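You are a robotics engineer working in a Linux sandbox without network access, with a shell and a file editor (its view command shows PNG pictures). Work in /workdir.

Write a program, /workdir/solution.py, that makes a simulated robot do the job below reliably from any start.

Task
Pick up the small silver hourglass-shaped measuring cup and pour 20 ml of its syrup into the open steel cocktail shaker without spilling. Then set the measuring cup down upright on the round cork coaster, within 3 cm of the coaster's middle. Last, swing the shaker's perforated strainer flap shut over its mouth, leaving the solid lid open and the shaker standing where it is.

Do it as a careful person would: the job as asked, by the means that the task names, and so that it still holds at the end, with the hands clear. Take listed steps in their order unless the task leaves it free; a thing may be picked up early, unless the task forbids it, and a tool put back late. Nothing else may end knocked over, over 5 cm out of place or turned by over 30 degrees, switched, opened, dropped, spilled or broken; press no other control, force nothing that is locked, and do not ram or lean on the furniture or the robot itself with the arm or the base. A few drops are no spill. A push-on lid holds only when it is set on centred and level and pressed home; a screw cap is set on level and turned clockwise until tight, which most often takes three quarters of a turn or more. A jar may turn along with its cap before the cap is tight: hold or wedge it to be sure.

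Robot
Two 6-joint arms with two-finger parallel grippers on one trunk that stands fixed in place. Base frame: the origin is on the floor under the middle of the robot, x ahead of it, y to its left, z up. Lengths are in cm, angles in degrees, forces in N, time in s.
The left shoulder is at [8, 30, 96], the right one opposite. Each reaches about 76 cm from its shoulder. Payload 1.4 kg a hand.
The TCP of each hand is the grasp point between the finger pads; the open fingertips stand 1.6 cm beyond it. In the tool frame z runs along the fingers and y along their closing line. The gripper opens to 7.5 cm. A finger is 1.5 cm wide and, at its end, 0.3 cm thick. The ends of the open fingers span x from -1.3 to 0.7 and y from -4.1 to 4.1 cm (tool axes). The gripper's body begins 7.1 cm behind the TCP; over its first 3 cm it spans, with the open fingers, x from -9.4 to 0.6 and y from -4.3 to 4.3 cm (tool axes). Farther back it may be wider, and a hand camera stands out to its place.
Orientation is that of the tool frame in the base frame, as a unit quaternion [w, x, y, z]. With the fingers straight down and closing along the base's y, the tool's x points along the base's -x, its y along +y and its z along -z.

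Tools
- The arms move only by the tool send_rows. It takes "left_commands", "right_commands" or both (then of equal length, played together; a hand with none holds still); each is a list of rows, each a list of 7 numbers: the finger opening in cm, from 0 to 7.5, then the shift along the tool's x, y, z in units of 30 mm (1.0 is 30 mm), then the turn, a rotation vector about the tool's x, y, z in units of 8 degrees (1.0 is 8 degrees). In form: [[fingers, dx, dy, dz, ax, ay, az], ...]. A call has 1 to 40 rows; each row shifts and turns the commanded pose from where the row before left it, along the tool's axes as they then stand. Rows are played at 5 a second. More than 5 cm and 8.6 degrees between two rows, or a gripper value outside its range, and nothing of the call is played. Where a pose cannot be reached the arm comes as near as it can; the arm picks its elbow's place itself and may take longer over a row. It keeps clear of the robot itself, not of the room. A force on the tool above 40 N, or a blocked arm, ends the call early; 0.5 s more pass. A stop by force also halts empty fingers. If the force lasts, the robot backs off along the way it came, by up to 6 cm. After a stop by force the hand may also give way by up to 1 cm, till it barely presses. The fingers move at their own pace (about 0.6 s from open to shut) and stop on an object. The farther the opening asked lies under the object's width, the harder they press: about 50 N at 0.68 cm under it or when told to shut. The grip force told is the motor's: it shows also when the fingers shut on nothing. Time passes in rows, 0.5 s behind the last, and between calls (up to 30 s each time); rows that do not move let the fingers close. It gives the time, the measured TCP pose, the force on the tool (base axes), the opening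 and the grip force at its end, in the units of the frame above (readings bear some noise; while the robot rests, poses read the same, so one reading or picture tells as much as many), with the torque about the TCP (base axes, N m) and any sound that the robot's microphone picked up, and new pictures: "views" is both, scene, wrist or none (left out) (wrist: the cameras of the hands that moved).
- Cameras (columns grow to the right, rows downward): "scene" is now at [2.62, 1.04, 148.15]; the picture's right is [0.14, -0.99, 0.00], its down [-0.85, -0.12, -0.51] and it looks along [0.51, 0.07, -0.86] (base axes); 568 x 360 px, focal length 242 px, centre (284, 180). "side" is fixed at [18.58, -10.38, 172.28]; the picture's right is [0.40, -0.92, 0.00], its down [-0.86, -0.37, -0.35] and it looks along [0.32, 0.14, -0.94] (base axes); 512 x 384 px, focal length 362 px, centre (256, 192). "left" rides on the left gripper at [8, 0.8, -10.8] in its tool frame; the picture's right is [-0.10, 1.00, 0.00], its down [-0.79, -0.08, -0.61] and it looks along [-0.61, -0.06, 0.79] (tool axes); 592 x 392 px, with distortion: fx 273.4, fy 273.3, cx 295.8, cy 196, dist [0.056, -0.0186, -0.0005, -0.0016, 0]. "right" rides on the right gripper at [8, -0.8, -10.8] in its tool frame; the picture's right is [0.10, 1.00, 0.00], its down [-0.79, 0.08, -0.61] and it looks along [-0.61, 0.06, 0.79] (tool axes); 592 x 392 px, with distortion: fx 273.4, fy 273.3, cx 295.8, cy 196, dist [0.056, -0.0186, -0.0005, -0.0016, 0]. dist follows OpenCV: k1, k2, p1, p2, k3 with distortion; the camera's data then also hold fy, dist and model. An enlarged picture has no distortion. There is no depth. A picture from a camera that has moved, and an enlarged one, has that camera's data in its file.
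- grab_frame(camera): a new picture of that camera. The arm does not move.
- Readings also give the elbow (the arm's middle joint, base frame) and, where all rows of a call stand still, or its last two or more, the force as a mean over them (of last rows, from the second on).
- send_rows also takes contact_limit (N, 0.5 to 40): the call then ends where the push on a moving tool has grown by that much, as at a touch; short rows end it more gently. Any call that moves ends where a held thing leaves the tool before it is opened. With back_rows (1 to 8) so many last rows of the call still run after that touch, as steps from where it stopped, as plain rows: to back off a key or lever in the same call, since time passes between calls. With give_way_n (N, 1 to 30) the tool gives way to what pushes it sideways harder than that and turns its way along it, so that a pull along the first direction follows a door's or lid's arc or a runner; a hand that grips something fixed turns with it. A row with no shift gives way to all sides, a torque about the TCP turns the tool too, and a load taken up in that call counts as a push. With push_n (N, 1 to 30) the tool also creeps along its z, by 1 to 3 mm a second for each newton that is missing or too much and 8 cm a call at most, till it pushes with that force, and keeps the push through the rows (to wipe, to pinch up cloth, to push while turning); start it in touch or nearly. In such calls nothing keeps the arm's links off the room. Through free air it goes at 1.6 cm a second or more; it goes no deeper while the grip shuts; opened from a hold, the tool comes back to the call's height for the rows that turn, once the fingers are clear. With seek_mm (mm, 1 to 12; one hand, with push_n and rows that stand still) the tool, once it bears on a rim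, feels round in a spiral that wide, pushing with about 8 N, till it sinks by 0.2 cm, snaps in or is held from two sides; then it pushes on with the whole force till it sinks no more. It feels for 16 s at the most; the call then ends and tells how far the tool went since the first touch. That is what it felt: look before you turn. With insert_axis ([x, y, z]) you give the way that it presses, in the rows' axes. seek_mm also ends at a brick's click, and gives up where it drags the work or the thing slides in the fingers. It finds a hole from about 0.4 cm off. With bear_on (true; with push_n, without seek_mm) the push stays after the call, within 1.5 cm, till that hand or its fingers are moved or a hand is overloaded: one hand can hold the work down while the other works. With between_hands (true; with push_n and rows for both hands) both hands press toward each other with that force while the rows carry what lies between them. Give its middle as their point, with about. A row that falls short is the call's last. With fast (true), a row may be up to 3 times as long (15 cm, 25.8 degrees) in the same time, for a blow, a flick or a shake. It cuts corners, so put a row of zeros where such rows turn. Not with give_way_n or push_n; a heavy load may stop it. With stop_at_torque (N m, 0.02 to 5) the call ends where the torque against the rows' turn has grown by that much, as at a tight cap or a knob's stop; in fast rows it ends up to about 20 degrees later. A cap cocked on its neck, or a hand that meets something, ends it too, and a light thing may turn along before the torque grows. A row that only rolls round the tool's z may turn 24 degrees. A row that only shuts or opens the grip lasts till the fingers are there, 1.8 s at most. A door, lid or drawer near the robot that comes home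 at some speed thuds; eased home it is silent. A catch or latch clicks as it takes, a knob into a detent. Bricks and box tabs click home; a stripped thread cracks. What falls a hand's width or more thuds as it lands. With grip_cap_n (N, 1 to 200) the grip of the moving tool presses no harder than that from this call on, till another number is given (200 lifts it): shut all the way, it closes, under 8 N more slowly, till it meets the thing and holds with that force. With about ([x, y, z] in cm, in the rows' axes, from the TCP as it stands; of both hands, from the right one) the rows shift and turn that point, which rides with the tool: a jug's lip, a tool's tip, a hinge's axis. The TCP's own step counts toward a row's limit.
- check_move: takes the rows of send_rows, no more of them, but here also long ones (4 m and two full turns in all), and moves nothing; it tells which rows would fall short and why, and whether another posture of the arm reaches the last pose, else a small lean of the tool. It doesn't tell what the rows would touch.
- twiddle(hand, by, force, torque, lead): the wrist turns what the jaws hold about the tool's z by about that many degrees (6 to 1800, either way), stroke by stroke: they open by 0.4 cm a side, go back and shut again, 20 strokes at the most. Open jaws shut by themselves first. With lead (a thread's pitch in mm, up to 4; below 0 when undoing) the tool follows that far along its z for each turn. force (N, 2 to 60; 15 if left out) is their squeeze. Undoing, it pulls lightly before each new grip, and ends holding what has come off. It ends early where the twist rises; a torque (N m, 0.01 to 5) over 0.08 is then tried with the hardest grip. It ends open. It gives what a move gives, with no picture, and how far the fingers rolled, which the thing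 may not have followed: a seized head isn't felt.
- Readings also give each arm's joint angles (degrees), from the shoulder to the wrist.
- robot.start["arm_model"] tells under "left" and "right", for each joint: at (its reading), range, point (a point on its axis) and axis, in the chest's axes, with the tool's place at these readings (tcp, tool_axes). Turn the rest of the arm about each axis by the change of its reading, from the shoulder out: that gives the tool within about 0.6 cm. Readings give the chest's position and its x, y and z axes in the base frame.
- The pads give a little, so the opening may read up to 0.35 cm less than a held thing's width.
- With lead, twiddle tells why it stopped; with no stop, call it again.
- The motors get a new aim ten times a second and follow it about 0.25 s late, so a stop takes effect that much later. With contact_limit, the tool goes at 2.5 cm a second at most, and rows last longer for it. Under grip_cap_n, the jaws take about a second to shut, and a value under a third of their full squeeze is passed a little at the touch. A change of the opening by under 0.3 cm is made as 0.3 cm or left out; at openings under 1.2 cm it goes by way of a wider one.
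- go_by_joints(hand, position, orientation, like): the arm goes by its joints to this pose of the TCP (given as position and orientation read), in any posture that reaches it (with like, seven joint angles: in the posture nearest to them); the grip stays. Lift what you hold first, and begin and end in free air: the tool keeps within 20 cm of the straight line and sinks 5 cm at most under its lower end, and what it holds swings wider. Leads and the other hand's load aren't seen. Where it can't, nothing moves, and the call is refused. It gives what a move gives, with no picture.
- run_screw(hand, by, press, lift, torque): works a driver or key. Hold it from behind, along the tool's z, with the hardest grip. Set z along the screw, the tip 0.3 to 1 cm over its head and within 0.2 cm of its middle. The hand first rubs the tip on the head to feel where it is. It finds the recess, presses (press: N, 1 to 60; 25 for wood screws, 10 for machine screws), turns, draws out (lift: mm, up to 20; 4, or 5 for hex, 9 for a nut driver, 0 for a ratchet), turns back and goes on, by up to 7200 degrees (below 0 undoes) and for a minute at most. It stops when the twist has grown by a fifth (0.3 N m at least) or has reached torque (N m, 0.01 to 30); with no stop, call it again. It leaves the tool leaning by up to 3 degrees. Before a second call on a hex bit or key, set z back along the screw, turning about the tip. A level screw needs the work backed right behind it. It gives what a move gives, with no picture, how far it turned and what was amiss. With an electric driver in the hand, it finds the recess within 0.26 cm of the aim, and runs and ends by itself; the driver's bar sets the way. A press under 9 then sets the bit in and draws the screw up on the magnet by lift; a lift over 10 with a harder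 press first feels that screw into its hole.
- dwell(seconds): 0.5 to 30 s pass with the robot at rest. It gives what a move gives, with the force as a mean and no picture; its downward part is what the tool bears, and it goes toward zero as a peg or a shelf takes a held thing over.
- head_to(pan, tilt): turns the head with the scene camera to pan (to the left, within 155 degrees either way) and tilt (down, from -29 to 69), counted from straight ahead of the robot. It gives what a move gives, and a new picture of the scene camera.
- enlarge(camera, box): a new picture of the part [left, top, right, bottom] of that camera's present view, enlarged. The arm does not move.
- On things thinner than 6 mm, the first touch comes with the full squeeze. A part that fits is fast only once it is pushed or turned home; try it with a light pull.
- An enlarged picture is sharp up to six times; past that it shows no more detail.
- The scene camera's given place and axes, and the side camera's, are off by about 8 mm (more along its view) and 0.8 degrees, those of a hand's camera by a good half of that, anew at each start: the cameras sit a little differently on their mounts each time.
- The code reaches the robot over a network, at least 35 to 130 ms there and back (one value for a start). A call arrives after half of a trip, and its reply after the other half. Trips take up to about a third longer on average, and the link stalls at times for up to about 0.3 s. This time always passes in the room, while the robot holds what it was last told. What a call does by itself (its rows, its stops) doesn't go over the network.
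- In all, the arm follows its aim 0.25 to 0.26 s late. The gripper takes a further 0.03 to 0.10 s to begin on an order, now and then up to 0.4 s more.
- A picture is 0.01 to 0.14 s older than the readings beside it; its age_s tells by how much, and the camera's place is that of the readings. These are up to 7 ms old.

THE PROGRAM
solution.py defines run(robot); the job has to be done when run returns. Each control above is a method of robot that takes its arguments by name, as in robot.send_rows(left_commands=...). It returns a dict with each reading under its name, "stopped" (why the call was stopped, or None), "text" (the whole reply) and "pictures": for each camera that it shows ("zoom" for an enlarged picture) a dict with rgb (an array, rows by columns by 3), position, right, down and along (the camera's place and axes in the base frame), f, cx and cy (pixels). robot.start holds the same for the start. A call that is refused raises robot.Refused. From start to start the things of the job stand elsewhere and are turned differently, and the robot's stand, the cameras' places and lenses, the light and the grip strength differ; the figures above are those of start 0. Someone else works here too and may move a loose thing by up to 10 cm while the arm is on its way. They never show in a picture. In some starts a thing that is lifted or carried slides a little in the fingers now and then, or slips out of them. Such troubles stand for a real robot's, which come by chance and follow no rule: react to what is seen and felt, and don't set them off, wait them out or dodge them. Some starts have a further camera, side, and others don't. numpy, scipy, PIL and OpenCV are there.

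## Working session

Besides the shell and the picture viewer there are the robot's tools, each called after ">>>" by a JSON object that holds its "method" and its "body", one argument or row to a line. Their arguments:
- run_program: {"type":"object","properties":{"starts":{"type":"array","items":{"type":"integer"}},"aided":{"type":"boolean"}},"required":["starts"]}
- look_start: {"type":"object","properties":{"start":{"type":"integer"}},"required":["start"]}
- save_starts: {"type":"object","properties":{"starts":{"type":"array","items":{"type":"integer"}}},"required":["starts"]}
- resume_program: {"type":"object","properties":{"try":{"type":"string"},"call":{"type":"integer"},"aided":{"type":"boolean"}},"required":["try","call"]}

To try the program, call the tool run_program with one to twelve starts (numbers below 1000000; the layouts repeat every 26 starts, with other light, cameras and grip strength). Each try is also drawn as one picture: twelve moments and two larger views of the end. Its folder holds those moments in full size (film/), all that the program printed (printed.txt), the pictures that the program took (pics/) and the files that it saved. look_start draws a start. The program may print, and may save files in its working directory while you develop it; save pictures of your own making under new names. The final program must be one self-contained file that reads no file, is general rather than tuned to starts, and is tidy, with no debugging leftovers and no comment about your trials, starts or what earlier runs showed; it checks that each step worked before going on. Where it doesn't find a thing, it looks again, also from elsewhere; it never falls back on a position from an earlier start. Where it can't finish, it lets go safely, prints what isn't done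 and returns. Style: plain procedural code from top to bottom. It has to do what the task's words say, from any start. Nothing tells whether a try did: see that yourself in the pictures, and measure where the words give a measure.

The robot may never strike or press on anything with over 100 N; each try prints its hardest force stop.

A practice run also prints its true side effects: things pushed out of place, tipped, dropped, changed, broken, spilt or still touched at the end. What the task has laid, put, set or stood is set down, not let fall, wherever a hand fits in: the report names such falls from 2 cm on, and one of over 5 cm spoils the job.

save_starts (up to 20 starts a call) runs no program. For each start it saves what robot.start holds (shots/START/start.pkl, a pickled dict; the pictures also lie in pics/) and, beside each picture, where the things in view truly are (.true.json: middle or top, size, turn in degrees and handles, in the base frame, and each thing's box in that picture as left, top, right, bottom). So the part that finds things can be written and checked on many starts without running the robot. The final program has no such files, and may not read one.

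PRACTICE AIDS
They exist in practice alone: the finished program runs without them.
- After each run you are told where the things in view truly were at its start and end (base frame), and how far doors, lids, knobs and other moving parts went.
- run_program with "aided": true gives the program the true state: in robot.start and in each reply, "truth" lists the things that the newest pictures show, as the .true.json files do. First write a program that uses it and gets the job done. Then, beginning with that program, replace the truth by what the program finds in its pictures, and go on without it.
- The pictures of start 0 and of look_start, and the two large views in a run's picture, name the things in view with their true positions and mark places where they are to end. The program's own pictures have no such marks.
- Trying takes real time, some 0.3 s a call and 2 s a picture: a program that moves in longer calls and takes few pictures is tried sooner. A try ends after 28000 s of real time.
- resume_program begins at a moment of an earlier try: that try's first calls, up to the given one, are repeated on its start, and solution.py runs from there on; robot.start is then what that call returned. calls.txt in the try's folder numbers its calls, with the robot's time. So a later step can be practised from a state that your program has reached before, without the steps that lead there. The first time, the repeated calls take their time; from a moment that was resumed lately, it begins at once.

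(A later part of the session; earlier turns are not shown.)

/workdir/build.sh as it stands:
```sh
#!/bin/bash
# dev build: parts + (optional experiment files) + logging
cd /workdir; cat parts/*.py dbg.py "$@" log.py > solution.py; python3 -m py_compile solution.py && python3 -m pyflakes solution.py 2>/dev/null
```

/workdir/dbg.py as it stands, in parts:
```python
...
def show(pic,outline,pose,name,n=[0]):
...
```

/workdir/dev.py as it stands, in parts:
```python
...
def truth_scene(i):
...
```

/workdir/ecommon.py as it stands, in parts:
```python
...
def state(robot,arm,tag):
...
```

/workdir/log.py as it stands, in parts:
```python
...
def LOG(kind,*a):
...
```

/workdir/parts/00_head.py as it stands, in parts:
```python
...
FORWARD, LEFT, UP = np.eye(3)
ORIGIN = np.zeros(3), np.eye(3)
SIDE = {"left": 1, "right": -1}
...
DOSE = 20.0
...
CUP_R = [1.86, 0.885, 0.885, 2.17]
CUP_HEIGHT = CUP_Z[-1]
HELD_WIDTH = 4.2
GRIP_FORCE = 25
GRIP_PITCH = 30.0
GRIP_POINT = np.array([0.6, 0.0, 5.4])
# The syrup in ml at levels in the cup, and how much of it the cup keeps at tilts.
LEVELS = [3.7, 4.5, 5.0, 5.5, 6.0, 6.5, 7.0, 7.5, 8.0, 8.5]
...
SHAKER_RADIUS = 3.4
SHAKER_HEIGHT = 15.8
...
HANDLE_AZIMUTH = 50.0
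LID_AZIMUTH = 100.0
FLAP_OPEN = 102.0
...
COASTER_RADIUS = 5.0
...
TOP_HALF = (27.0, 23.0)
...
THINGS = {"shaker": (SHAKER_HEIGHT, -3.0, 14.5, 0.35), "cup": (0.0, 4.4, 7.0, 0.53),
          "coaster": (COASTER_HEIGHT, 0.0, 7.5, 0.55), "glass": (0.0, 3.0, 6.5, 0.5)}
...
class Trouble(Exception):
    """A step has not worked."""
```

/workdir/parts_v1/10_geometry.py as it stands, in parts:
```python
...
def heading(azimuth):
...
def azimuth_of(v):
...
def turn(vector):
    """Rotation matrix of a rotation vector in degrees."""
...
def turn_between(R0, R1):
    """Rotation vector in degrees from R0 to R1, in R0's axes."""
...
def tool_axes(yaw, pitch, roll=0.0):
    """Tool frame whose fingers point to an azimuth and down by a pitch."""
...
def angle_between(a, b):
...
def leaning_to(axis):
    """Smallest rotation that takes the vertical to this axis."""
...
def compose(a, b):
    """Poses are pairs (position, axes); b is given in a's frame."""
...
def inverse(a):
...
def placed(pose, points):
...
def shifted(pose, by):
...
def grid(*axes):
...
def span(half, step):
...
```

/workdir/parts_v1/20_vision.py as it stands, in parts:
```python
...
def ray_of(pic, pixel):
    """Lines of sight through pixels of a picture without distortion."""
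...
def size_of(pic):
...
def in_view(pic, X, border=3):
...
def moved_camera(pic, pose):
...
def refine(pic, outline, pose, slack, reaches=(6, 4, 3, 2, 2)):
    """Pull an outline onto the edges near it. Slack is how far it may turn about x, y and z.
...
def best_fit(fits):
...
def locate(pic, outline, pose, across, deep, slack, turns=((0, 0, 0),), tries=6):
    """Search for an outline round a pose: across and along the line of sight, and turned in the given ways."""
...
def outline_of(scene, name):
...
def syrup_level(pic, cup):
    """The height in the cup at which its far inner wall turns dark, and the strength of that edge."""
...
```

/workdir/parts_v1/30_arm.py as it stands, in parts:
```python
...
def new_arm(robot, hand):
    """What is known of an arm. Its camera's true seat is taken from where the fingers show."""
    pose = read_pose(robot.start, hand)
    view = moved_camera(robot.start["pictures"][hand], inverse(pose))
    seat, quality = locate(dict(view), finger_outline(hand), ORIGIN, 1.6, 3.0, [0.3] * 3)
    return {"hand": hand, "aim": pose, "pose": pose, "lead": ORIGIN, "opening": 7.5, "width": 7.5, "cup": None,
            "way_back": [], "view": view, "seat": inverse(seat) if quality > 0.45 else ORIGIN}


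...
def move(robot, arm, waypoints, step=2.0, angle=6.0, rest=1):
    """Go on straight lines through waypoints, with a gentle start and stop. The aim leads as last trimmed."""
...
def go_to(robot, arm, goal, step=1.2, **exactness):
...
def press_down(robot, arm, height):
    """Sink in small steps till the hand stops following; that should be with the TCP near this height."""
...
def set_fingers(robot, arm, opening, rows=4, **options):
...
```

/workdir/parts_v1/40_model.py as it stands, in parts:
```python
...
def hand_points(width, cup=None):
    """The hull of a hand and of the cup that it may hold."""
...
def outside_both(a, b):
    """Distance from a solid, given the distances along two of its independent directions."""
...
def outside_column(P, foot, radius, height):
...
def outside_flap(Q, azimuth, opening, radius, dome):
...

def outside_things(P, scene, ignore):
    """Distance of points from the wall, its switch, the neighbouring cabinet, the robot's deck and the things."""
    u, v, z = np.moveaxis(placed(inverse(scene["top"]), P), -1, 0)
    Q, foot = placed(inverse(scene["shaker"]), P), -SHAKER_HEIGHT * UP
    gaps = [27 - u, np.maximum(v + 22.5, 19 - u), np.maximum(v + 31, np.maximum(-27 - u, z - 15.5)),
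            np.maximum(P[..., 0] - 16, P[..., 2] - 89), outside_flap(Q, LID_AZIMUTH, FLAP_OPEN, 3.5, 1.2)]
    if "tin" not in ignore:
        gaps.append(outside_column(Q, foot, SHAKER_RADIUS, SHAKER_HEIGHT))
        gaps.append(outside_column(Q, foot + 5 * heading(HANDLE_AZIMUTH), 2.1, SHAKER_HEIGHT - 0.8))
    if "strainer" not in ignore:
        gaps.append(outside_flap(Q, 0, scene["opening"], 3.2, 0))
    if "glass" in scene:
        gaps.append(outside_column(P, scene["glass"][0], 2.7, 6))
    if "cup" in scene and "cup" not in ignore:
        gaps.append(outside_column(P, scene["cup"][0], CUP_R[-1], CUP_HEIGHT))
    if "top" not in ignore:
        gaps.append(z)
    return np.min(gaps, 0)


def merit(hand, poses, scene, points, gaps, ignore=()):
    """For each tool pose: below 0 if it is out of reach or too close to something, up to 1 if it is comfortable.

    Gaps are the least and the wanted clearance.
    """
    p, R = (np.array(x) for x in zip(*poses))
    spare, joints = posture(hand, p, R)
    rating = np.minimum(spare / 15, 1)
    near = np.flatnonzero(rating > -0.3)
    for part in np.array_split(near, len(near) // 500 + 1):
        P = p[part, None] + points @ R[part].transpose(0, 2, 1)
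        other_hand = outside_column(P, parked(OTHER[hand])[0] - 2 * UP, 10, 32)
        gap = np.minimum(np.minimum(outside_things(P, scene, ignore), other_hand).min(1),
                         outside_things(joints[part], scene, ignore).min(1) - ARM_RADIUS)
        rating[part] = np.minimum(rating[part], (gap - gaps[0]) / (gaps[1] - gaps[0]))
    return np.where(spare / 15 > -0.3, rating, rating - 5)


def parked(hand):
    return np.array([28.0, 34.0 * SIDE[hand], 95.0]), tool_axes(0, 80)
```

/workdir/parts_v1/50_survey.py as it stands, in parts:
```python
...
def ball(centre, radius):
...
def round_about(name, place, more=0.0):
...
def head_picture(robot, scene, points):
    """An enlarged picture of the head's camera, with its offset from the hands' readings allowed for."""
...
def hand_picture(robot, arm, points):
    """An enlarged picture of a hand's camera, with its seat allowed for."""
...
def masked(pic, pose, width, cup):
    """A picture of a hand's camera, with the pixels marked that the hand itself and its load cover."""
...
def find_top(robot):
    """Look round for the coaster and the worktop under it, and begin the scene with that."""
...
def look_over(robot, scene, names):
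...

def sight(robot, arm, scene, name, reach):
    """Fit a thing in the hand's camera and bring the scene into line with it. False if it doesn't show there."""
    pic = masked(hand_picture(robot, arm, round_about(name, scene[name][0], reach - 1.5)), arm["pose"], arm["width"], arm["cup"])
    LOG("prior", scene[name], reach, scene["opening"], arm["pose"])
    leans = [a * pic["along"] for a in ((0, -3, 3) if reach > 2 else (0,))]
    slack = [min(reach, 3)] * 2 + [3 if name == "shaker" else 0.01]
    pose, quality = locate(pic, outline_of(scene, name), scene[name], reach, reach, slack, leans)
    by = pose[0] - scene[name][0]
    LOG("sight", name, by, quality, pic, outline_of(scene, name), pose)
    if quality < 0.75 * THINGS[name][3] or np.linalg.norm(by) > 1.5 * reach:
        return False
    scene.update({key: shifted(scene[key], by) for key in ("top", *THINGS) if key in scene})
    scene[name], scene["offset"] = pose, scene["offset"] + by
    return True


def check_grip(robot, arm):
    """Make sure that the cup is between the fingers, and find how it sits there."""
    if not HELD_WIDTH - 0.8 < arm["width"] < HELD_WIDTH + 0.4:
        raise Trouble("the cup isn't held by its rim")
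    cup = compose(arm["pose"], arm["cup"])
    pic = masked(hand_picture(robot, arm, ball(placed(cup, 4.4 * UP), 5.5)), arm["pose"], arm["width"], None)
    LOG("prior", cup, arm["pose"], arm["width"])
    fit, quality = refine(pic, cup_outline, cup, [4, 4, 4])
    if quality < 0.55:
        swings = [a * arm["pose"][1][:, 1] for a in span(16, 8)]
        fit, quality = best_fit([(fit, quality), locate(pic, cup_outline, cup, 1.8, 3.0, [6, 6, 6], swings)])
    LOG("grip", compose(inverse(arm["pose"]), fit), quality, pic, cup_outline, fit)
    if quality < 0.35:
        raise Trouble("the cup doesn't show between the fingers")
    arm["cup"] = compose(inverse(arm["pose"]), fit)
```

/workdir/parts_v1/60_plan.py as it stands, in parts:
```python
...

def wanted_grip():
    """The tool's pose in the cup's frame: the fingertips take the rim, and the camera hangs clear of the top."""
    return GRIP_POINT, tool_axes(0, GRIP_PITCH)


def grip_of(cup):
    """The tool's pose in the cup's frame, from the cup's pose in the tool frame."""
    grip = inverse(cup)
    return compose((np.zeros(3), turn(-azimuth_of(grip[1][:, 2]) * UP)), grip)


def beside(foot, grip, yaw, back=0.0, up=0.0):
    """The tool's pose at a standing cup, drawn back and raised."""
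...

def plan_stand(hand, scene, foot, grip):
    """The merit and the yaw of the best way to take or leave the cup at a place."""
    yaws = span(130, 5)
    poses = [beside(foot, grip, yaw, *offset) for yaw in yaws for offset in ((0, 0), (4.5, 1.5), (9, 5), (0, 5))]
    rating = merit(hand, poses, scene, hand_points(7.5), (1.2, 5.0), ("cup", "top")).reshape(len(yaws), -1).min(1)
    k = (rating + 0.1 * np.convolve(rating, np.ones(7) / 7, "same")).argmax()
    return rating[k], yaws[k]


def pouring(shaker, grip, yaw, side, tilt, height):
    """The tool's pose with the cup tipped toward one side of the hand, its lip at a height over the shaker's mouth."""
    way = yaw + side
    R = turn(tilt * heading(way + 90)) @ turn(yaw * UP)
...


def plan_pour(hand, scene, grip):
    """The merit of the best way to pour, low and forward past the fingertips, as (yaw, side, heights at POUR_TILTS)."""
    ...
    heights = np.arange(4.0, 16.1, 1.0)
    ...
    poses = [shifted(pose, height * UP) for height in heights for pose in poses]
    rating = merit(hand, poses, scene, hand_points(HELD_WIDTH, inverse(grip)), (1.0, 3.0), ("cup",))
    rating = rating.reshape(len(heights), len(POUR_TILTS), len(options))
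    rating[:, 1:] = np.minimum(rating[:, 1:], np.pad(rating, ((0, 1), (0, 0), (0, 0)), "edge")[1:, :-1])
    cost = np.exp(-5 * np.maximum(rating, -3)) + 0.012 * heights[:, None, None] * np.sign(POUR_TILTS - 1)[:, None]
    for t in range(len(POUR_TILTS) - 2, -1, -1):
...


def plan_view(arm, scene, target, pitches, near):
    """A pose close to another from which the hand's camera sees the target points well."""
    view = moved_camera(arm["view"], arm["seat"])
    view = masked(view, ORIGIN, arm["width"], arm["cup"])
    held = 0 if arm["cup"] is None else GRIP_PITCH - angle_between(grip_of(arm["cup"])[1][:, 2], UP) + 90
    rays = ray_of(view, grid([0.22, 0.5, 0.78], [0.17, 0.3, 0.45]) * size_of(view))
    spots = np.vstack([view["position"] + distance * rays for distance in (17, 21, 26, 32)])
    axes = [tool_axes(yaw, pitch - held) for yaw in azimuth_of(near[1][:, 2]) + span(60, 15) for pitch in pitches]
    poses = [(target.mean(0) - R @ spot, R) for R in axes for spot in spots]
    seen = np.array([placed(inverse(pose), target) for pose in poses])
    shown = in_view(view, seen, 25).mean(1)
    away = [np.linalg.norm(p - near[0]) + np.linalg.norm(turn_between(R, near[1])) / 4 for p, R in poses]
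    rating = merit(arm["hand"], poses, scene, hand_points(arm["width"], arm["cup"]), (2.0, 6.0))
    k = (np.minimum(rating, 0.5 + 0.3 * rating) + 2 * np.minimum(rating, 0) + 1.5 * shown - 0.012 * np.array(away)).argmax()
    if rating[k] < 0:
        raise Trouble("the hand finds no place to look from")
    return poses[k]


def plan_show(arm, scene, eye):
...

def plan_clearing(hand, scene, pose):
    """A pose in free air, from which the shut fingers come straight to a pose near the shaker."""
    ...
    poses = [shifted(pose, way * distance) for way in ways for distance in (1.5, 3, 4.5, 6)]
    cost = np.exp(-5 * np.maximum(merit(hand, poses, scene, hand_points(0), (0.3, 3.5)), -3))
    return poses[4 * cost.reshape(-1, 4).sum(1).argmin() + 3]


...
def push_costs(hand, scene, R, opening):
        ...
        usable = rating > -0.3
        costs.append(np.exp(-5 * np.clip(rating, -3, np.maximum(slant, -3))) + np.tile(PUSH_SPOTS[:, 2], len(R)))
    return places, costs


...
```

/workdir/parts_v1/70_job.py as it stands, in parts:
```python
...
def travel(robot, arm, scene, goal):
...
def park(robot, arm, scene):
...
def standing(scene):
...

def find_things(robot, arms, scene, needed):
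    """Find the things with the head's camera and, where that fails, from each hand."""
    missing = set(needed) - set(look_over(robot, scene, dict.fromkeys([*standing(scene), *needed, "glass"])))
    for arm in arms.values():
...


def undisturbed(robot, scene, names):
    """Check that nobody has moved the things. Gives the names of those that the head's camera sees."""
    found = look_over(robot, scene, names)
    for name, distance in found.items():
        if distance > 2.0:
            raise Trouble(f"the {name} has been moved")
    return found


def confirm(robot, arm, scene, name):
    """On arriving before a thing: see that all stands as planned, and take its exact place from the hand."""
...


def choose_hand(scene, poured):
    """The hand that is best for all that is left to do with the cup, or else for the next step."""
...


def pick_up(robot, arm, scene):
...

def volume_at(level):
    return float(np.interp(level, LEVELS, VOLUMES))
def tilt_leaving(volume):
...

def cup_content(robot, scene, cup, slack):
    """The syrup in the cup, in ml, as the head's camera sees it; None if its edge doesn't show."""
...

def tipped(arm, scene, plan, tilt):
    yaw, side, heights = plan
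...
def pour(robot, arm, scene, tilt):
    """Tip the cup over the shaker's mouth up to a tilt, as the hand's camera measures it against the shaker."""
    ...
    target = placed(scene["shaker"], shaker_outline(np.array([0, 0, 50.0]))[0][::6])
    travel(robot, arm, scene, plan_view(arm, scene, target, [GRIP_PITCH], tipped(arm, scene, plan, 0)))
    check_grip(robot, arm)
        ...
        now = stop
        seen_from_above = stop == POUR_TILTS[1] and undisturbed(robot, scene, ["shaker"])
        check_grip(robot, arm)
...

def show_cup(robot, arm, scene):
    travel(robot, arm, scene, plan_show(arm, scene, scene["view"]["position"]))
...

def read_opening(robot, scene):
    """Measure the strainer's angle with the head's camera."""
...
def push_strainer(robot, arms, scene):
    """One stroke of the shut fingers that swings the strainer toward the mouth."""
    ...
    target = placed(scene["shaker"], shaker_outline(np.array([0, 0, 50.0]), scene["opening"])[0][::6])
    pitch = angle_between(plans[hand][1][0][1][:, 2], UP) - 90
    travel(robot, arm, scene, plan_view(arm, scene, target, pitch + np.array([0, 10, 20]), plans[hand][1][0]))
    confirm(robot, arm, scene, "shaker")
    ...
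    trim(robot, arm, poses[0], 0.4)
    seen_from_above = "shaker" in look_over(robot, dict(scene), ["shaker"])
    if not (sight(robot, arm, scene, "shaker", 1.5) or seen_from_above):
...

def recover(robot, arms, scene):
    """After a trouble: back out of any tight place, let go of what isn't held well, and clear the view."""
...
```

```bash
cd /workdir && python3 - <<'E'
def sub(p,a,b,n=1):
    s=open(p).read(); assert s.count(a)>=1,(p,a); open(p,'w').write(s.replace(a,b) if n==0 else s.replace(a,b,n))
def cut(p,a,b,new):
    s=open(p).read(); i=s.index(a); j=s.index(b,i) if b else len(s); open(p,'w').write(s[:i]+new+s[j:])
p='parts/00_head.py'
cut(p,'HELD_WIDTH','# The syrup in ml','''# Two ways to hold it: the TCP in the cup's frame, the fingers' pitch and their opening on it. By the rim it can be taken
# anywhere. Round the waist it can't slide out, but the hand's camera then has to hang past the worktop's edge.
RIM = (0.4, 0.0, 5.9), 30.0, 4.05
WAIST = (0.2, 0.0, 2.5), 20.0, 2.85
GRIP_FORCE = 25
# The hand's way from a standing cup, as (back, up); the yaws that it may have there; the heights at which it may carry.
STAND_OFF = (0, 2.5), (4.5, 3.0), (9.0, 5.0)
YAWS = np.arange(-120, 121, 10)
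LIFTS = np.arange(2.2, 28, 5)
''')
p='parts/30_arm.py'
sub(p,'''"opening": 7.5, "width": 7.5, "cup": None,
            "way_back": []''','''"opening": 7.5, "width": 7.5, "cup": None,
            "lean": UP, "way_back": []''')
p='parts/40_model.py'
cut(p,'def outside_things','def merit','''def outside_things(P, scene, ignore):
    """Distance of points from the furniture, the wall and its switch, the robot's deck and the things.

    With the top ignored, only what reaches below it has to keep away from its edges.
    """
    u, v, z = np.moveaxis(placed(inverse(scene["top"]), P), -1, 0)
    Q, foot = placed(inverse(scene["shaker"]), P), -SHAKER_HEIGHT * UP
    off_edge = outside_both(np.abs(u) - TOP_HALF[0], np.abs(v) - TOP_HALF[1])
    gaps = [np.where(z < 0.3, off_edge, 99) if "top" in ignore else outside_both(off_edge, z), outside_both(off_edge - 4, z + 6),
            27 - u, np.maximum(v + 22.5, 19 - u), np.maximum(v + 31, np.maximum(-27 - u, z - 15.5)),
            np.maximum(P[..., 0] - 16, P[..., 2] - 89), outside_flap(Q, LID_AZIMUTH, FLAP_OPEN, 3.5, 1.2)]
    if "tin" not in ignore:
        gaps.append(outside_column(Q, foot, SHAKER_RADIUS, SHAKER_HEIGHT))
        gaps.append(outside_column(Q, foot + 5 * heading(HANDLE_AZIMUTH), 2.1, SHAKER_HEIGHT - 0.8))
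    if "strainer" not in ignore:
        gaps.append(outside_flap(Q, 0, scene["opening"], 3.2, 0))
    if "glass" in scene:
        gaps.append(outside_column(P, scene["glass"][0], 2.7, 6))
    if "cup" in scene and "cup" not in ignore:
        gaps.append(outside_column(P, scene["cup"][0], CUP_R[-1], CUP_HEIGHT))
    return np.min(gaps, 0)


''')
sub(p,'def parked(','''def cost_of(rating):
    return np.exp(-5 * np.maximum(rating, -3))


def parked(''')
p='parts/50_survey.py'
cut(p,'def sight(',None,'''def sight(robot, arm, scene, name, reach):
    """Fit a thing in the hand's camera and bring the scene into line with it. False if it doesn't show there."""
    pic = masked(hand_picture(robot, arm, round_about(name, scene[name][0], reach - 1.5)), arm["pose"], arm["width"], arm["cup"])
    LOG("prior", scene[name], reach, scene["opening"], arm["pose"])
    leans = grid(*[span(reach, 4)] * 2) @ [pic["right"], pic["along"]]
    slack = [4, 4, 3 if name == "shaker" else 0.01]
    pose, quality = locate(pic, outline_of(scene, name), scene[name], reach, reach, slack, leans, 6 + len(leans))
    by = pose[0] - scene[name][0]
    LOG("sight", name, by, quality, pic, outline_of(scene, name), pose)
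    if quality < 0.75 * THINGS[name][3] or np.linalg.norm(by) > 1.5 * reach:
        return False
    scene.update({key: shifted(scene[key], by) for key in ("top", *THINGS) if key in scene})
    scene[name], scene["offset"] = pose, scene["offset"] + by
    return True


def feel_grip(arm):
    if not -0.6 < arm["width"] - arm["way"][2] < 0.6:
        raise Trouble("the fingers don't hold the cup as they should")


def check_grip(robot, arm):
    """Make sure that the cup is between the fingers, and find how it sits there."""
    feel_grip(arm)
    cup = compose(arm["pose"], arm["cup"])
    pic = masked(hand_picture(robot, arm, ball(placed(cup, 4.4 * UP), 6.0)), arm["pose"], arm["width"], None)
    LOG("prior", cup, arm["pose"], arm["width"])
    fit, quality = refine(pic, cup_outline, cup, [4, 4, 4])
    if quality < 0.6:
        swings = [a * arm["pose"][1][:, 1] for a in span(16, 8)]
        fit, quality = best_fit([(fit, quality + 0.05), locate(pic, cup_outline, cup, 2.5, 3.0, [6, 6, 6], swings)])
    LOG("grip", compose(inverse(arm["pose"]), fit), quality, pic, cup_outline, fit)
    if quality < 0.35:
        raise Trouble("the cup doesn't show between the fingers")
    arm["cup"] = compose(inverse(arm["pose"]), fit)


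''')
p='parts/60_plan.py'
cut(p,'def wanted_grip','def grip_of','''def wanted_grip(way):
    """The tool's pose in the cup's frame."""
    return np.array(way[0]), tool_axes(0, way[1])


''')
cut(p,'def plan_stand','def pouring','''def stand_ratings(hand, scene, place, way):
    """The merit of taking or leaving the cup at a place, for each of the YAWS."""
    poses = [beside((place, np.eye(3)), wanted_grip(way), yaw, *offset) for yaw in YAWS for offset in ((0, 0), *STAND_OFF, (0, 7))]
    rating = merit(hand, poses, scene, hand_points(7.5), (1.2, 5.0), ("cup", "top")).reshape(len(YAWS), -1).min(1)
    return 0.9 * rating + 0.1 * np.convolve(np.maximum(rating, -1), np.ones(5) / 5, "same")


def plan_stand(hand, scene, place, way):
    """The merit and the yaw of the best way to take or leave the cup at a place."""
    rating = stand_ratings(hand, scene, place, way)
    return rating.max(), YAWS[rating.argmax()]


def top_spots(scene):
    """Rows and columns of places on the worktop, and which of them are free for the cup to stand on."""
    rows, columns = span(TOP_HALF[0] - 5, 3.5), span(TOP_HALF[1] - 5, 3.5)
    spots = placed(scene["top"], grid(rows, columns, [0.0])).reshape(len(rows), len(columns), 3)
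    off_coaster = np.linalg.norm(spots - scene["coaster"][0], axis=-1) > COASTER_RADIUS + 4
    return spots, off_coaster & (outside_things(spots + 3 * UP, scene, ("top", "cup")) > 5)


def nearest(spots, place):
    return np.unravel_index(np.linalg.norm(spots - place, axis=-1).argmin(), spots.shape[:-1])


def carry_costs(hand, scene, place):
    """The cost of carrying the cup by its rim to or from a place, for each of the top's spots, the LIFTS and the YAWS."""
    spots, grip = top_spots(scene)[0], wanted_grip(RIM)
    turned = [beside(ORIGIN, grip, yaw, 0, lift) for lift in LIFTS for yaw in YAWS]
    poses = [shifted(pose, spot) for spot in spots.reshape(-1, 3) for pose in turned]
    rating = merit(hand, poses, scene, hand_points(RIM[2], inverse(grip)), (1.5, 6.0), ("cup", "top"))
    toll = cost_of(rating).reshape(*spots.shape[:2], len(LIFTS), len(YAWS)) + 0.4 * np.arange(len(LIFTS))[:, None] ** 0.5
    total = np.full(toll.shape, np.inf)
    total[nearest(spots, place)][0] = 3 * cost_of(stand_ratings(hand, scene, place, RIM))
    for _ in range(30):
        total = np.minimum(total, toll + grey_erosion(total, structure=-CARRY_EFFORT.reshape(3, 3, 3, 3), mode="nearest"))
    return total


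def plan_carry(hand, scene, start, goal):
    """The cost and the stops, as (place, lift, yaw), of the best way to carry the cup by its rim, low over the top."""
    spots, total = top_spots(scene)[0], carry_costs(hand, scene, goal)
    costs = total[nearest(spots, start)][0] + 3 * cost_of(stand_ratings(hand, scene, start, RIM))
    states = [(*nearest(spots, start), 0, costs.argmin())]
    while states[-1][:3] != (*nearest(spots, goal), 0):
        nearby = np.clip(states[-1] + CARRY_STEPS, 0, np.array(total.shape) - 1)
        states.append(tuple(nearby[(total[tuple(nearby.T)] + np.where(CARRY_EFFORT > 0, CARRY_EFFORT, np.inf)).argmin()]))
    while total[states[-1][:3]][max(states[-1][3] - 1, 0):states[-1][3] + 2].min() < total[states[-1]] - 0.05:
        break
    stops = [(spots[state[:2]], LIFTS[state[2]], YAWS[state[3]]) for state in states]
    return costs.min(), [(start, *stops[0][1:]), *stops[1:-1], (goal, *stops[-1][1:])]


def plan_edge(hand, scene, place):
    """The best spot for this hand to take or leave the cup by its waist, if it is to be carried between there and a place."""
    spots, free = top_spots(scene)
    carrying, options = {other: carry_costs(other, scene, place)[:, :, 0] for other in SIDE}, []
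    for index in map(tuple, np.argwhere(free)):
        rating = plan_stand(hand, scene, spots[index], WAIST)[0]
        if rating > 0:
            rest = min((carrying[other][index] + 3 * cost_of(stand_ratings(other, scene, spots[index], RIM))).min() for other in SIDE)
            options.append((6 * cost_of(rating) + rest, index))
    if not options:
        raise Trouble("there is no room for the cup near the worktop's edge")
    LOG("edge", min(options)[0], placed(inverse(scene["top"]), spots[min(options)[1]]))
    return spots[min(options)[1]]


''')
sub(p,'hand_points(HELD_WIDTH, inverse(grip))','hand_points(WAIST[2], inverse(grip))')
sub(p,'cost = np.exp(-5 * np.maximum(rating, -3)) + 0.012','cost = cost_of(rating) + 0.012')
cut(p,'def plan_view','def plan_clearing','''def plan_view(arm, scene, target, pitches, near):
    """A pose close to another, or pitched down from it, from which the hand's camera sees the target points well."""
    view = masked(moved_camera(arm["view"], arm["seat"]), ORIGIN, arm["width"], arm["cup"])
    rays = ray_of(view, grid([0.22, 0.5, 0.78], [0.17, 0.3, 0.45]) * size_of(view))
    spots = np.vstack([view["position"] + distance * rays for distance in (17, 21, 26, 32)])
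    across = heading(azimuth_of(near[1][:, 2]) + 90)
    axes = [turn(yaw * UP) @ turn(pitch * across) @ near[1] for yaw in span(60, 15) for pitch in pitches]
    poses = [(target.mean(0) - R @ spot, R) for R in axes for spot in spots]
    seen = np.array([placed(inverse(pose), target) for pose in poses])
    shown = in_view(view, seen, 25).mean(1)
    away = [np.linalg.norm(p - near[0]) + np.linalg.norm(turn_between(R, near[1])) / 4 for p, R in poses]
    rating = merit(arm["hand"], poses, scene, hand_points(arm["width"], arm["cup"]), (2.0, 6.0))
    k = (np.minimum(rating, 0.5 + 0.3 * rating) + 2 * np.minimum(rating, 0) + 1.5 * shown - 0.012 * np.array(away)).argmax()
    if rating[k] < 0:
        raise Trouble("the hand finds no place to look from")
    return poses[k]


''')
sub(p,'cost = np.exp(-5 * np.maximum(merit(hand, poses, scene, hand_points(0), (0.3, 3.5)), -3))','cost = cost_of(merit(hand, poses, scene, hand_points(0), (0.3, 3.5)))')
sub(p,'costs.append(np.exp(-5 * np.clip(rating, -3, np.maximum(slant, -3))) + np.tile','costs.append(cost_of(np.minimum(rating, slant)) + np.tile')
E
sed -n '/^def carry_costs/,/^def plan_edge/p' parts/60_plan.py | head -5
```

```text
def carry_costs(hand, scene, place):
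    """The cost of carrying the cup by its rim to or from a place, for each of the top's spots, the LIFTS and the YAWS."""
    spots, grip = top_spots(scene)[0], wanted_grip(RIM)
    turned = [beside(ORIGIN, grip, yaw, 0, lift) for lift in LIFTS for yaw in YAWS]
    poses = [shifted(pose, spot) for spot in spots.reshape(-1, 3) for pose in turned]
```

```bash
cd /workdir && cat > ed.py <<'E'
def sub(p,a,b,n=1):
    p='/workdir/parts/'+[f for f in __import__('os').listdir('/workdir/parts') if f.startswith(p)][0]
    s=open(p).read(); assert s.count(a)>=1,(p,a); open(p,'w').write(s.replace(a,b) if n==0 else s.replace(a,b,n))
def cut(p,a,b,new):
    p='/workdir/parts/'+[f for f in __import__('os').listdir('/workdir/parts') if f.startswith(p)][0]
    s=open(p).read(); i=s.index(a); j=s.index(b,i) if b else len(s); open(p,'w').write(s[:i]+new+s[j:])
E
python3 - <<'E'
from ed import *
sub('00','LIFTS = np.arange(2.2, 28, 5)\n','''LIFTS = np.arange(2.2, 28, 5)
CARRY_STEPS = np.array(list(np.ndindex(3, 3, 3, 3))) - 1
CARRY_EFFORT = 0.15 * np.linalg.norm(CARRY_STEPS * [1, 1, 1, 0.5], axis=1)
''')
cut('60','    while states[-1][:3]','    stops = [(spots','''    while True:
        nearby = np.clip(states[-1] + CARRY_STEPS, 0, np.array(total.shape) - 1)
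        onward = total[tuple(nearby.T)] + CARRY_EFFORT
        if onward.min() >= total[states[-1]]:
            break
        states.append(tuple(nearby[onward.argmin()]))
''')
cut('70','def undisturbed','def confirm','''def undisturbed(robot, scene, names):
    """Check that nobody has moved the things. Gives the names of those that the head's camera sees."""
    found = look_over(robot, dict(scene), names)
    for name, distance in found.items():
        if distance > 2.0:
            raise Trouble(f"the {name} has been moved")
    return found


''')
cut('70','def choose_hand','def volume_at','''def pick_up(robot, arm, scene, way, yaw):
    def at_cup(*offset):
        return beside(scene["cup"], wanted_grip(way), yaw, *offset)

    set_fingers(robot, arm, 7.5)
    travel(robot, arm, scene, at_cup(*STAND_OFF[-1]))
    confirm(robot, arm, scene, "cup")
    for k in 1, 0:
        arm["way_back"] = [at_cup(*offset) for offset in STAND_OFF[k:]]
        go_to(robot, arm, at_cup(*STAND_OFF[k]), within=0.35, angle=1.5)
        if not sight(robot, arm, scene, "cup", 1.5):
            raise Trouble("the cup has gone from before the fingers")
    go_to(robot, arm, at_cup(), 0.8, within=0.2, angle=1.2)
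    set_fingers(robot, arm, 0.0, 8, grip_cap_n=GRIP_FORCE)
    arm["way"] = way
    feel_grip(arm)
    lifted, cup = at_cup(0, LIFTS[0]), scene.pop("cup")
    arm.update(cup=compose(inverse(arm["pose"]), cup), lean=cup[1][:, 2] @ turn(yaw * UP), way_back=[])
    go_to(robot, arm, lifted, 0.8, within=0.4, angle=1.5)
    check_grip(robot, arm)


def upright(arm, place, yaw):
    """The pose of a cup that stands at a place, in the terms of this hand's readings."""
    return place, leaning_to(turn(yaw * UP) @ arm["lean"])


def standing_grip(arm):
    """The grip on the cup; if the cup has swung in the fingers, one that keeps the hand's camera off the top."""
    grip = grip_of(arm["cup"])
    short = max(arm["way"][1] - 3 - (angle_between(grip[1][:, 2], UP) - 90), 0)
    return compose((np.zeros(3), turn(short * LEFT)), grip)


def holding_over(arm, place, yaw, lift):
    return beside(upright(arm, place, yaw), standing_grip(arm), yaw, 0, lift)


def set_down(robot, arm, scene, place, yaw):
    """Lower the cup, which is held over a place, till it stands; let go and draw back."""
    go_to(robot, arm, holding_over(arm, place, yaw, LIFTS[0] - 0.4), within=0.4)
    press_down(robot, arm, holding_over(arm, place, yaw, 0)[0][2])
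    scene["cup"], grip = upright(arm, compose(arm["pose"], arm["cup"])[0], yaw), standing_grip(arm)
    arm.update(cup=None, way_back=[beside(scene["cup"], grip, yaw, *offset) for offset in STAND_OFF])
    set_fingers(robot, arm, 7.5)
    back_out(robot, arm)
    park(robot, arm, scene)


def back_out(robot, arm):
    way_back, arm["way_back"] = arm["way_back"], []
    if way_back:
        move(robot, arm, way_back, 1.2, 4.0)


def stand_at(robot, arm, scene, place):
    """Bring the cup to a place by any clear way, and leave it there."""
    rating, yaw = plan_stand(arm["hand"], scene, place, arm["way"])
    if rating < -0.1:
        raise Trouble("the place for the cup is out of reach")
    travel(robot, arm, scene, holding_over(arm, place, yaw, 7))
    check_grip(robot, arm)
    undisturbed(robot, scene, standing(scene))
    set_down(robot, arm, scene, place, yaw)


def shift_cup(robot, arms, scene, goal):
    """Move the standing cup to another place. Held by its rim, it goes low over the top, so that it can't fall far."""
    plans = {hand: plan_carry(hand, scene, scene["cup"][0], goal) for hand in SIDE}
    hand = min(plans, key=lambda hand: plans[hand][0])
    (cost, stops), arm, offset = plans[hand], arms[hand], scene["offset"]
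    LOG("carry", hand, cost, len(stops), max(stop[1] for stop in stops), stops[0][2], stops[-1][2])
    if cost > 40:
        raise Trouble("there is no clear way for the cup")
    pick_up(robot, arm, scene, RIM, stops[0][2])
    for k, (place, lift, yaw) in enumerate(stops[1:], 2):
        place = place + scene["offset"] - offset
        go_to(robot, arm, holding_over(arm, place, yaw, lift), 1.0, within=0.6, angle=2.0)
        check_grip(robot, arm)
        if grip_of(arm["cup"])[0][2] > RIM[0][2] + 1.5:
            raise Trouble("the cup slides in the fingers")
        if k % 3 == (len(stops) - 2) % 3:
            undisturbed(robot, scene, standing(scene))
    set_down(robot, arm, scene, place, yaw)


''')
cut('70','def cup_content','def tipped','''def cup_content(robot, scene):
    """The syrup in the standing cup, in ml, as the head's camera sees it; None if its edge doesn't show."""
    volumes, cup = [], scene["cup"]
    for _ in range(3):
        pic = head_picture(robot, scene, round_about("cup", cup[0]))
        cup, quality = locate(pic, cup_outline, cup, 0.5, 0.5, [0.5, 0.5, 0.01])
        level, strength = syrup_level(pic, cup)
        LOG("level", level, strength, quality, pic, cup_outline, cup)
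        if quality > 0.4 and strength > 0.2:
            volumes.append(volume_at(level))
    return float(np.median(volumes)) if volumes else None


''')
sub('70','[GRIP_PITCH], tipped','[0], tipped')
cut('70','def show_cup','def read_opening','')
sub('70','''    pitch = angle_between(plans[hand][1][0][1][:, 2], UP) - 90
''','')
sub('70','pitch + np.array([0, 10, 20])','[0, 10, 20]')
sub('70','''"shaker" in look_over(robot, dict(scene), ["shaker"])''','''undisturbed(robot, scene, ["shaker"])''')
cut('70','def recover',None,'''def pour_once(robot, arms, scene, tilt):
    """Take the cup round its waist, pour from it and stand it near the worktop's edge again."""
    reach = {hand: plan_pour(hand, scene, wanted_grip(WAIST))[0] for hand in SIDE}
    hand = max(SIDE, key=lambda hand: min(reach[hand], 0.15) + 0.01 * SIDE[hand])
    if plan_stand(hand, scene, scene["cup"][0], WAIST)[0] < 0.25:
        shift_cup(robot, arms, scene, plan_edge(hand, scene, scene["cup"][0]))
        find_things(robot, arms, scene)
    rating, yaw = plan_stand(hand, scene, scene["cup"][0], WAIST)
    LOG("waist", hand, reach, rating, yaw)
    if rating < 0:
        raise Trouble("the cup's waist is out of reach")
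    pick_up(robot, arms[hand], scene, WAIST, yaw)
    pour(robot, arms[hand], scene, tilt)
    stand_at(robot, arms[hand], scene, plan_edge(hand, scene, scene["coaster"][0]))
    find_things(robot, arms, scene)


def pour_dose(robot, arms, scene, job):
    """Pour till the cup has lost the dose. Each further pour tips it farther, by what is still missing."""
    for _ in range(4):
        content = cup_content(robot, scene)
        LOG("content", content, job)
        if content is None:
            raise Trouble("the syrup's level doesn't show")
        keep = job.setdefault("keep", content - DOSE)
        if content < keep + 1.5:
            return
        aim = job["aim"] - 0.8 * (content - keep) if "aim" in job else keep + 0.3
        pour_once(robot, arms, scene, tilt_leaving(aim))
        job["aim"] = aim
    raise Trouble("the syrup doesn't run out")


def off_centre(scene):
    return np.linalg.norm((scene["cup"][0] - scene["coaster"][0])[:2])


def leave_cup(robot, arms, scene, job):
    for _ in range(3):
        if off_centre(scene) > 2.0:
            shift_cup(robot, arms, scene, scene["coaster"][0])
            find_things(robot, arms, scene)
    if off_centre(scene) > 2.0:
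        raise Trouble("the cup stands off the coaster's middle")


def shut_strainer(robot, arms, scene, job):
    read_opening(robot, scene)
    for _ in range(3):
        if scene["opening"] > 3:
            push_strainer(robot, arms, scene)
            read_opening(robot, scene)
    if scene["opening"] > 3:
        raise Trouble("the strainer still stands open")


def recover(robot, arms, scene):
    """After a trouble: back out of any tight place, stand the cup on the worktop and clear the view."""
    for arm in arms.values():
        if arm["width"] < 1 or arm["cup"] is None and arm["way_back"]:
            arm["cup"] = None
        back_out(robot, arm)
        if arm["cup"] is not None:
            look_over(robot, scene, standing(scene))
            spots, free = top_spots(scene)
            foot = compose(arm["pose"], arm["cup"])[0]
            stand_at(robot, arm, scene, plan_edge(arm["hand"], scene, scene["coaster"][0]) if arm["way"] == WAIST
                     else spots[free][nearest(spots[free], foot)])
        park(robot, arm, scene)


def run(robot):
    arms = {hand: new_arm(robot, hand) for hand in SIDE}
    steps = [(pour_dose, "pouring 20 ml"), (leave_cup, "setting the cup on the coaster"), (shut_strainer, "shutting the strainer")]
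    scene, job = None, {}
    for attempt in range(8):
        try:
            if scene is None:
                for hand, arm in arms.items():
                    move(robot, arm, [parked(hand)], step=3.0)
                scene = find_top(robot)
            elif "shaker" in scene:
                recover(robot, arms, scene)
            find_things(robot, arms, scene)
            while steps:
                steps[0][0](robot, arms, scene, job)
                steps.pop(0)
            print("Done.")
            return
        except (Trouble, robot.Refused) as trouble:
            print(f"Trouble: {trouble}")
    print("Not done:", ", ".join(text for _, text in steps))
''')
sub('70','''def find_things(robot, arms, scene, needed):
    """Find the things with the head's camera and, where that fails, from each hand."""
    missing = set(needed) - set(look_over(robot, scene, dict.fromkeys([*standing(scene), *needed, "glass"])))''','''def find_things(robot, arms, scene):
    """Find the things with the head's camera and, where that fails for those of the job, from each hand."""
    missing = {"shaker", "coaster", "cup"} - set(look_over(robot, scene, ["shaker", "coaster", "cup", "glass"]))''')
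E
cat > t29.py <<'E'
from dev import *
import dev
dev.LOG=lambda *a: print('   ',*a,end=' ') if a[0]=='edge' else None
for i in map(int,sys.argv[1:]):
    sc=truth_scene(i); t=time.time(); print(i,end=' ')
    reach = {hand: round(plan_pour(hand, sc, wanted_grip(WAIST))[0],2) for hand in SIDE}
    hand = max(SIDE, key=lambda hand: min(reach[hand], 0.15) + 0.01 * SIDE[hand])
    print(hand,reach[hand],end=' ')
    def carry(a,b):
        plans={h:plan_carry(h,sc,a,b) for h in SIDE}; h=min(plans,key=lambda h:plans[h][0]); c,s=plans[h]
        print('%s c%.1f n%d lift%.0f yaw %d..%d'%(h[0],c,len(s),max(x[1] for x in s),s[0][2],s[-1][2]),end=' ')
    r=plan_stand(hand,sc,sc['cup'][0],WAIST); print('direct %.2f'%r[0],end=' ')
    if r[0]<.25:
        e=plan_edge(hand,sc,sc['cup'][0]); carry(sc['cup'][0],e); print('w%.2f %d'%plan_stand(hand,sc,e,WAIST),end=' ')
    sc.pop('cup'); e=plan_edge(hand,sc,sc['coaster'][0]); carry(e,sc['coaster'][0]); print('w%.2f %d'%plan_stand(hand,sc,e,WAIST),'%.0fs'%(time.time()-t),flush=True)
E
(python3 t29.py $(seq 0 12) > o1.txt &  python3 t29.py $(seq 13 25) > o2.txt; wait); cat o1.txt o2.txt | sed -E 's/([0-9]\.[0-9])[0-9]{5,}/\1/g; s/ +/ /g'
```

```text
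0 left 0.64 direct -0.54 edge 1.1 [ 0. 17.5 0. ] r c0.9 n6 lift2 yaw 90..90 w0.67 -60 edge 2.0 [ 0. 17.5 0. ] r c1.8 n11 lift2 yaw 50..50 w0.67 -60 7s
1 left 0.33 direct 0.49 edge 1.5 [ 0. 17.5 0. ] r c1.3 n8 lift2 yaw 60..60 w0.67 -60 4s
2 left 0.73 direct -0.48 edge 1.0 [-3.5 17.5 0. ] r c0.9 n6 lift2 yaw 90..90 w0.69 -60 edge 0.6 [-3.5 17.5 0. ] r c0.5 n3 lift2 yaw 60..60 w0.69 -60 8s
3 left 0.89 direct -0.77 edge 1.0 [-7. 17.5 0. ] r c0.8 n5 lift2 yaw 90..90 w0.67 -60 edge 1.5 [-21. -7. 0.] r c0.6 n4 lift2 yaw -10..-10 w0.36 20 9s
4 left 0.83 direct -1.79 edge 1.2 [ 0. 17.5 0. ] r c0.8 n5 lift2 yaw 60..60 w0.51 -60 edge 1.9 [ 0. 17.5 0. ] r c1.5 n9 lift2 yaw 60..60 w0.51 -60 8s
5 left 0.91 direct -0.48 edge 2.4 [-21. 17.5 0. ] r c0.4 n3 lift2 yaw 100..100 w0.21 -80 edge 3.5 [-21. 17.5 0. ] r c1.4 n9 lift2 yaw 90..70 w0.21 -80 8s
6 left 0.66 direct 0.26 edge 2.2 [ 0. 17.5 0. ] l c1.8 n10 lift2 yaw -60..-70 w0.55 -70 6s
7 left 0.77 direct -0.66 edge 1.4 [-7. 17.5 0. ] l c0.8 n5 lift2 yaw -90..-80 w0.45 -70 edge 2.7 [-7. 17.5 0. ] l c2.1 n11 lift2 yaw -70..-20 w0.45 -70 9s
8 left 0.71 direct 0.45 edge 1.6 [-3.5 17.5 0. ] r c1.5 n9 lift2 yaw 60..60 w0.69 -60 4s
9 left 0.91 direct -0.38 edge 1.2 [ 0. 17.5 0. ] r c1.1 n6 lift2 yaw 80..80 w0.67 -60 edge 1.9 [ 0. 17.5 0. ] r c1.7 n11 lift2 yaw 50..50 w0.67 -60 9s
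10 left 0.84 direct 0.17 edge 0.8 [-3.5 17.5 0. ] r c0.2 n2 lift2 yaw 70..70 w0.46 -70 edge 1.4 [-7. 17.5 0. ] r c0.9 n5 lift2 yaw 90..90 w0.45 -70 8s
11 left 0.29 direct -0.81 edge 0.7 [-3.5 17.5 0. ] r c0.6 n4 lift2 yaw 60..60 w0.69 -60 edge 1.5 [ 3.5 17.5 0. ] r c1.5 n10 lift2 yaw 40..40 w0.87 -50 7s
12 left 0.72 direct -0.63 edge 0.9 [ 0. 17.5 0. ] r c0.6 n4 lift2 yaw 60..60 w0.57 -60 edge 2.1 [ 0. 17.5 0. ] r c1.8 n10 lift2 yaw 60..60 w0.57 -60 7s
13 left 0.22 direct 0.23 edge 0.4 [-7. 17.5 0. ] r c0.3 n2 lift2 yaw 70..70 w0.67 -60 edge 1.1 [-7. 17.5 0. ] r c0.9 n5 lift2 yaw 80..80 w0.67 -60 7s
14 left 0.81 direct -0.82 edge 1.0 [ 0. 17.5 0. ] r c0.9 n5 lift2 yaw 90..90 w0.67 -60 edge 1.2 [ 7. 17.5 0. ] r c1.2 n7 lift2 yaw 40..40 w0.87 -50 8s
15 left 0.91 direct 0.45 edge 1.6 [-7. 17.5 0. ] r c1.5 n10 lift2 yaw 40..40 w0.70 -60 5s
16 left 0.47 direct -0.49 edge 0.8 [-7. 17.5 0. ] r c0.6 n4 lift2 yaw 90..90 w0.67 -60 edge 1.2 [ 0. 17.5 0. ] r c1.1 n8 lift2 yaw 40..40 w0.85 -50 8s
17 left 0.91 direct -0.62 edge 0.4 [ 0. 17.5 0. ] l c0.4 n3 lift2 yaw -60..-60 w0.85 -50 edge 1.7 [-7. 17.5 0. ] r c1.5 n9 lift2 yaw 60..60 w0.67 -60 8s
18 left 0.91 direct 0.19 edge 1.4 [-7. 17.5 0. ] r c0.8 n5 lift2 yaw 100..60 w0.45 -70 edge 3.5 [-21. -10.5 0. ] r c0.5 n3 lift2 yaw 60..50 w0.13 10 9s
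19 left 0.23 direct 0.36 edge 1.5 [-21. -7. 0.] r c0.6 n4 lift2 yaw -20..-20 w0.36 20 6s
20 left 0.48 direct 0.41 edge 1.3 [ 7. 17.5 0. ] l c1.3 n7 lift2 yaw -50..-50 w0.87 -50 4s
21 left 0.91 direct 0.30 edge 2.5 [-21. -3.5 0. ] r c0.5 n4 lift2 yaw -20..-20 w0.22 10 5s
22 left 0.91 direct -0.25 edge 1.0 [ 0. 17.5 0. ] l c0.7 n4 lift2 yaw -70..-60 w0.57 -60 edge 2.4 [ 0. 17.5 0. ] r c2.1 n11 lift2 yaw 40..50 w0.57 -60 9s
23 left 0.77 direct -1.80 edge 1.0 [ 0. 17.5 0. ] r c0.9 n5 lift2 yaw 60..60 w0.67 -60 edge 1.7 [ 7. 17.5 0. ] r c1.7 n9 lift2 yaw 50..50 w0.87 -50 8s
24 left 0.29 direct 0.26 edge 1.5 [ 3.5 17.5 0. ] r c1.4 n9 lift2 yaw 50..50 w0.70 -60 4s
25 left 0.86 direct 0.86 edge 1.8 [ 0. 17.5 0. ] r c1.6 n10 lift2 yaw 40..50 w0.67 -60 5s
```

```bash
cd /workdir && ./build.sh
```

```text
(no output)
```

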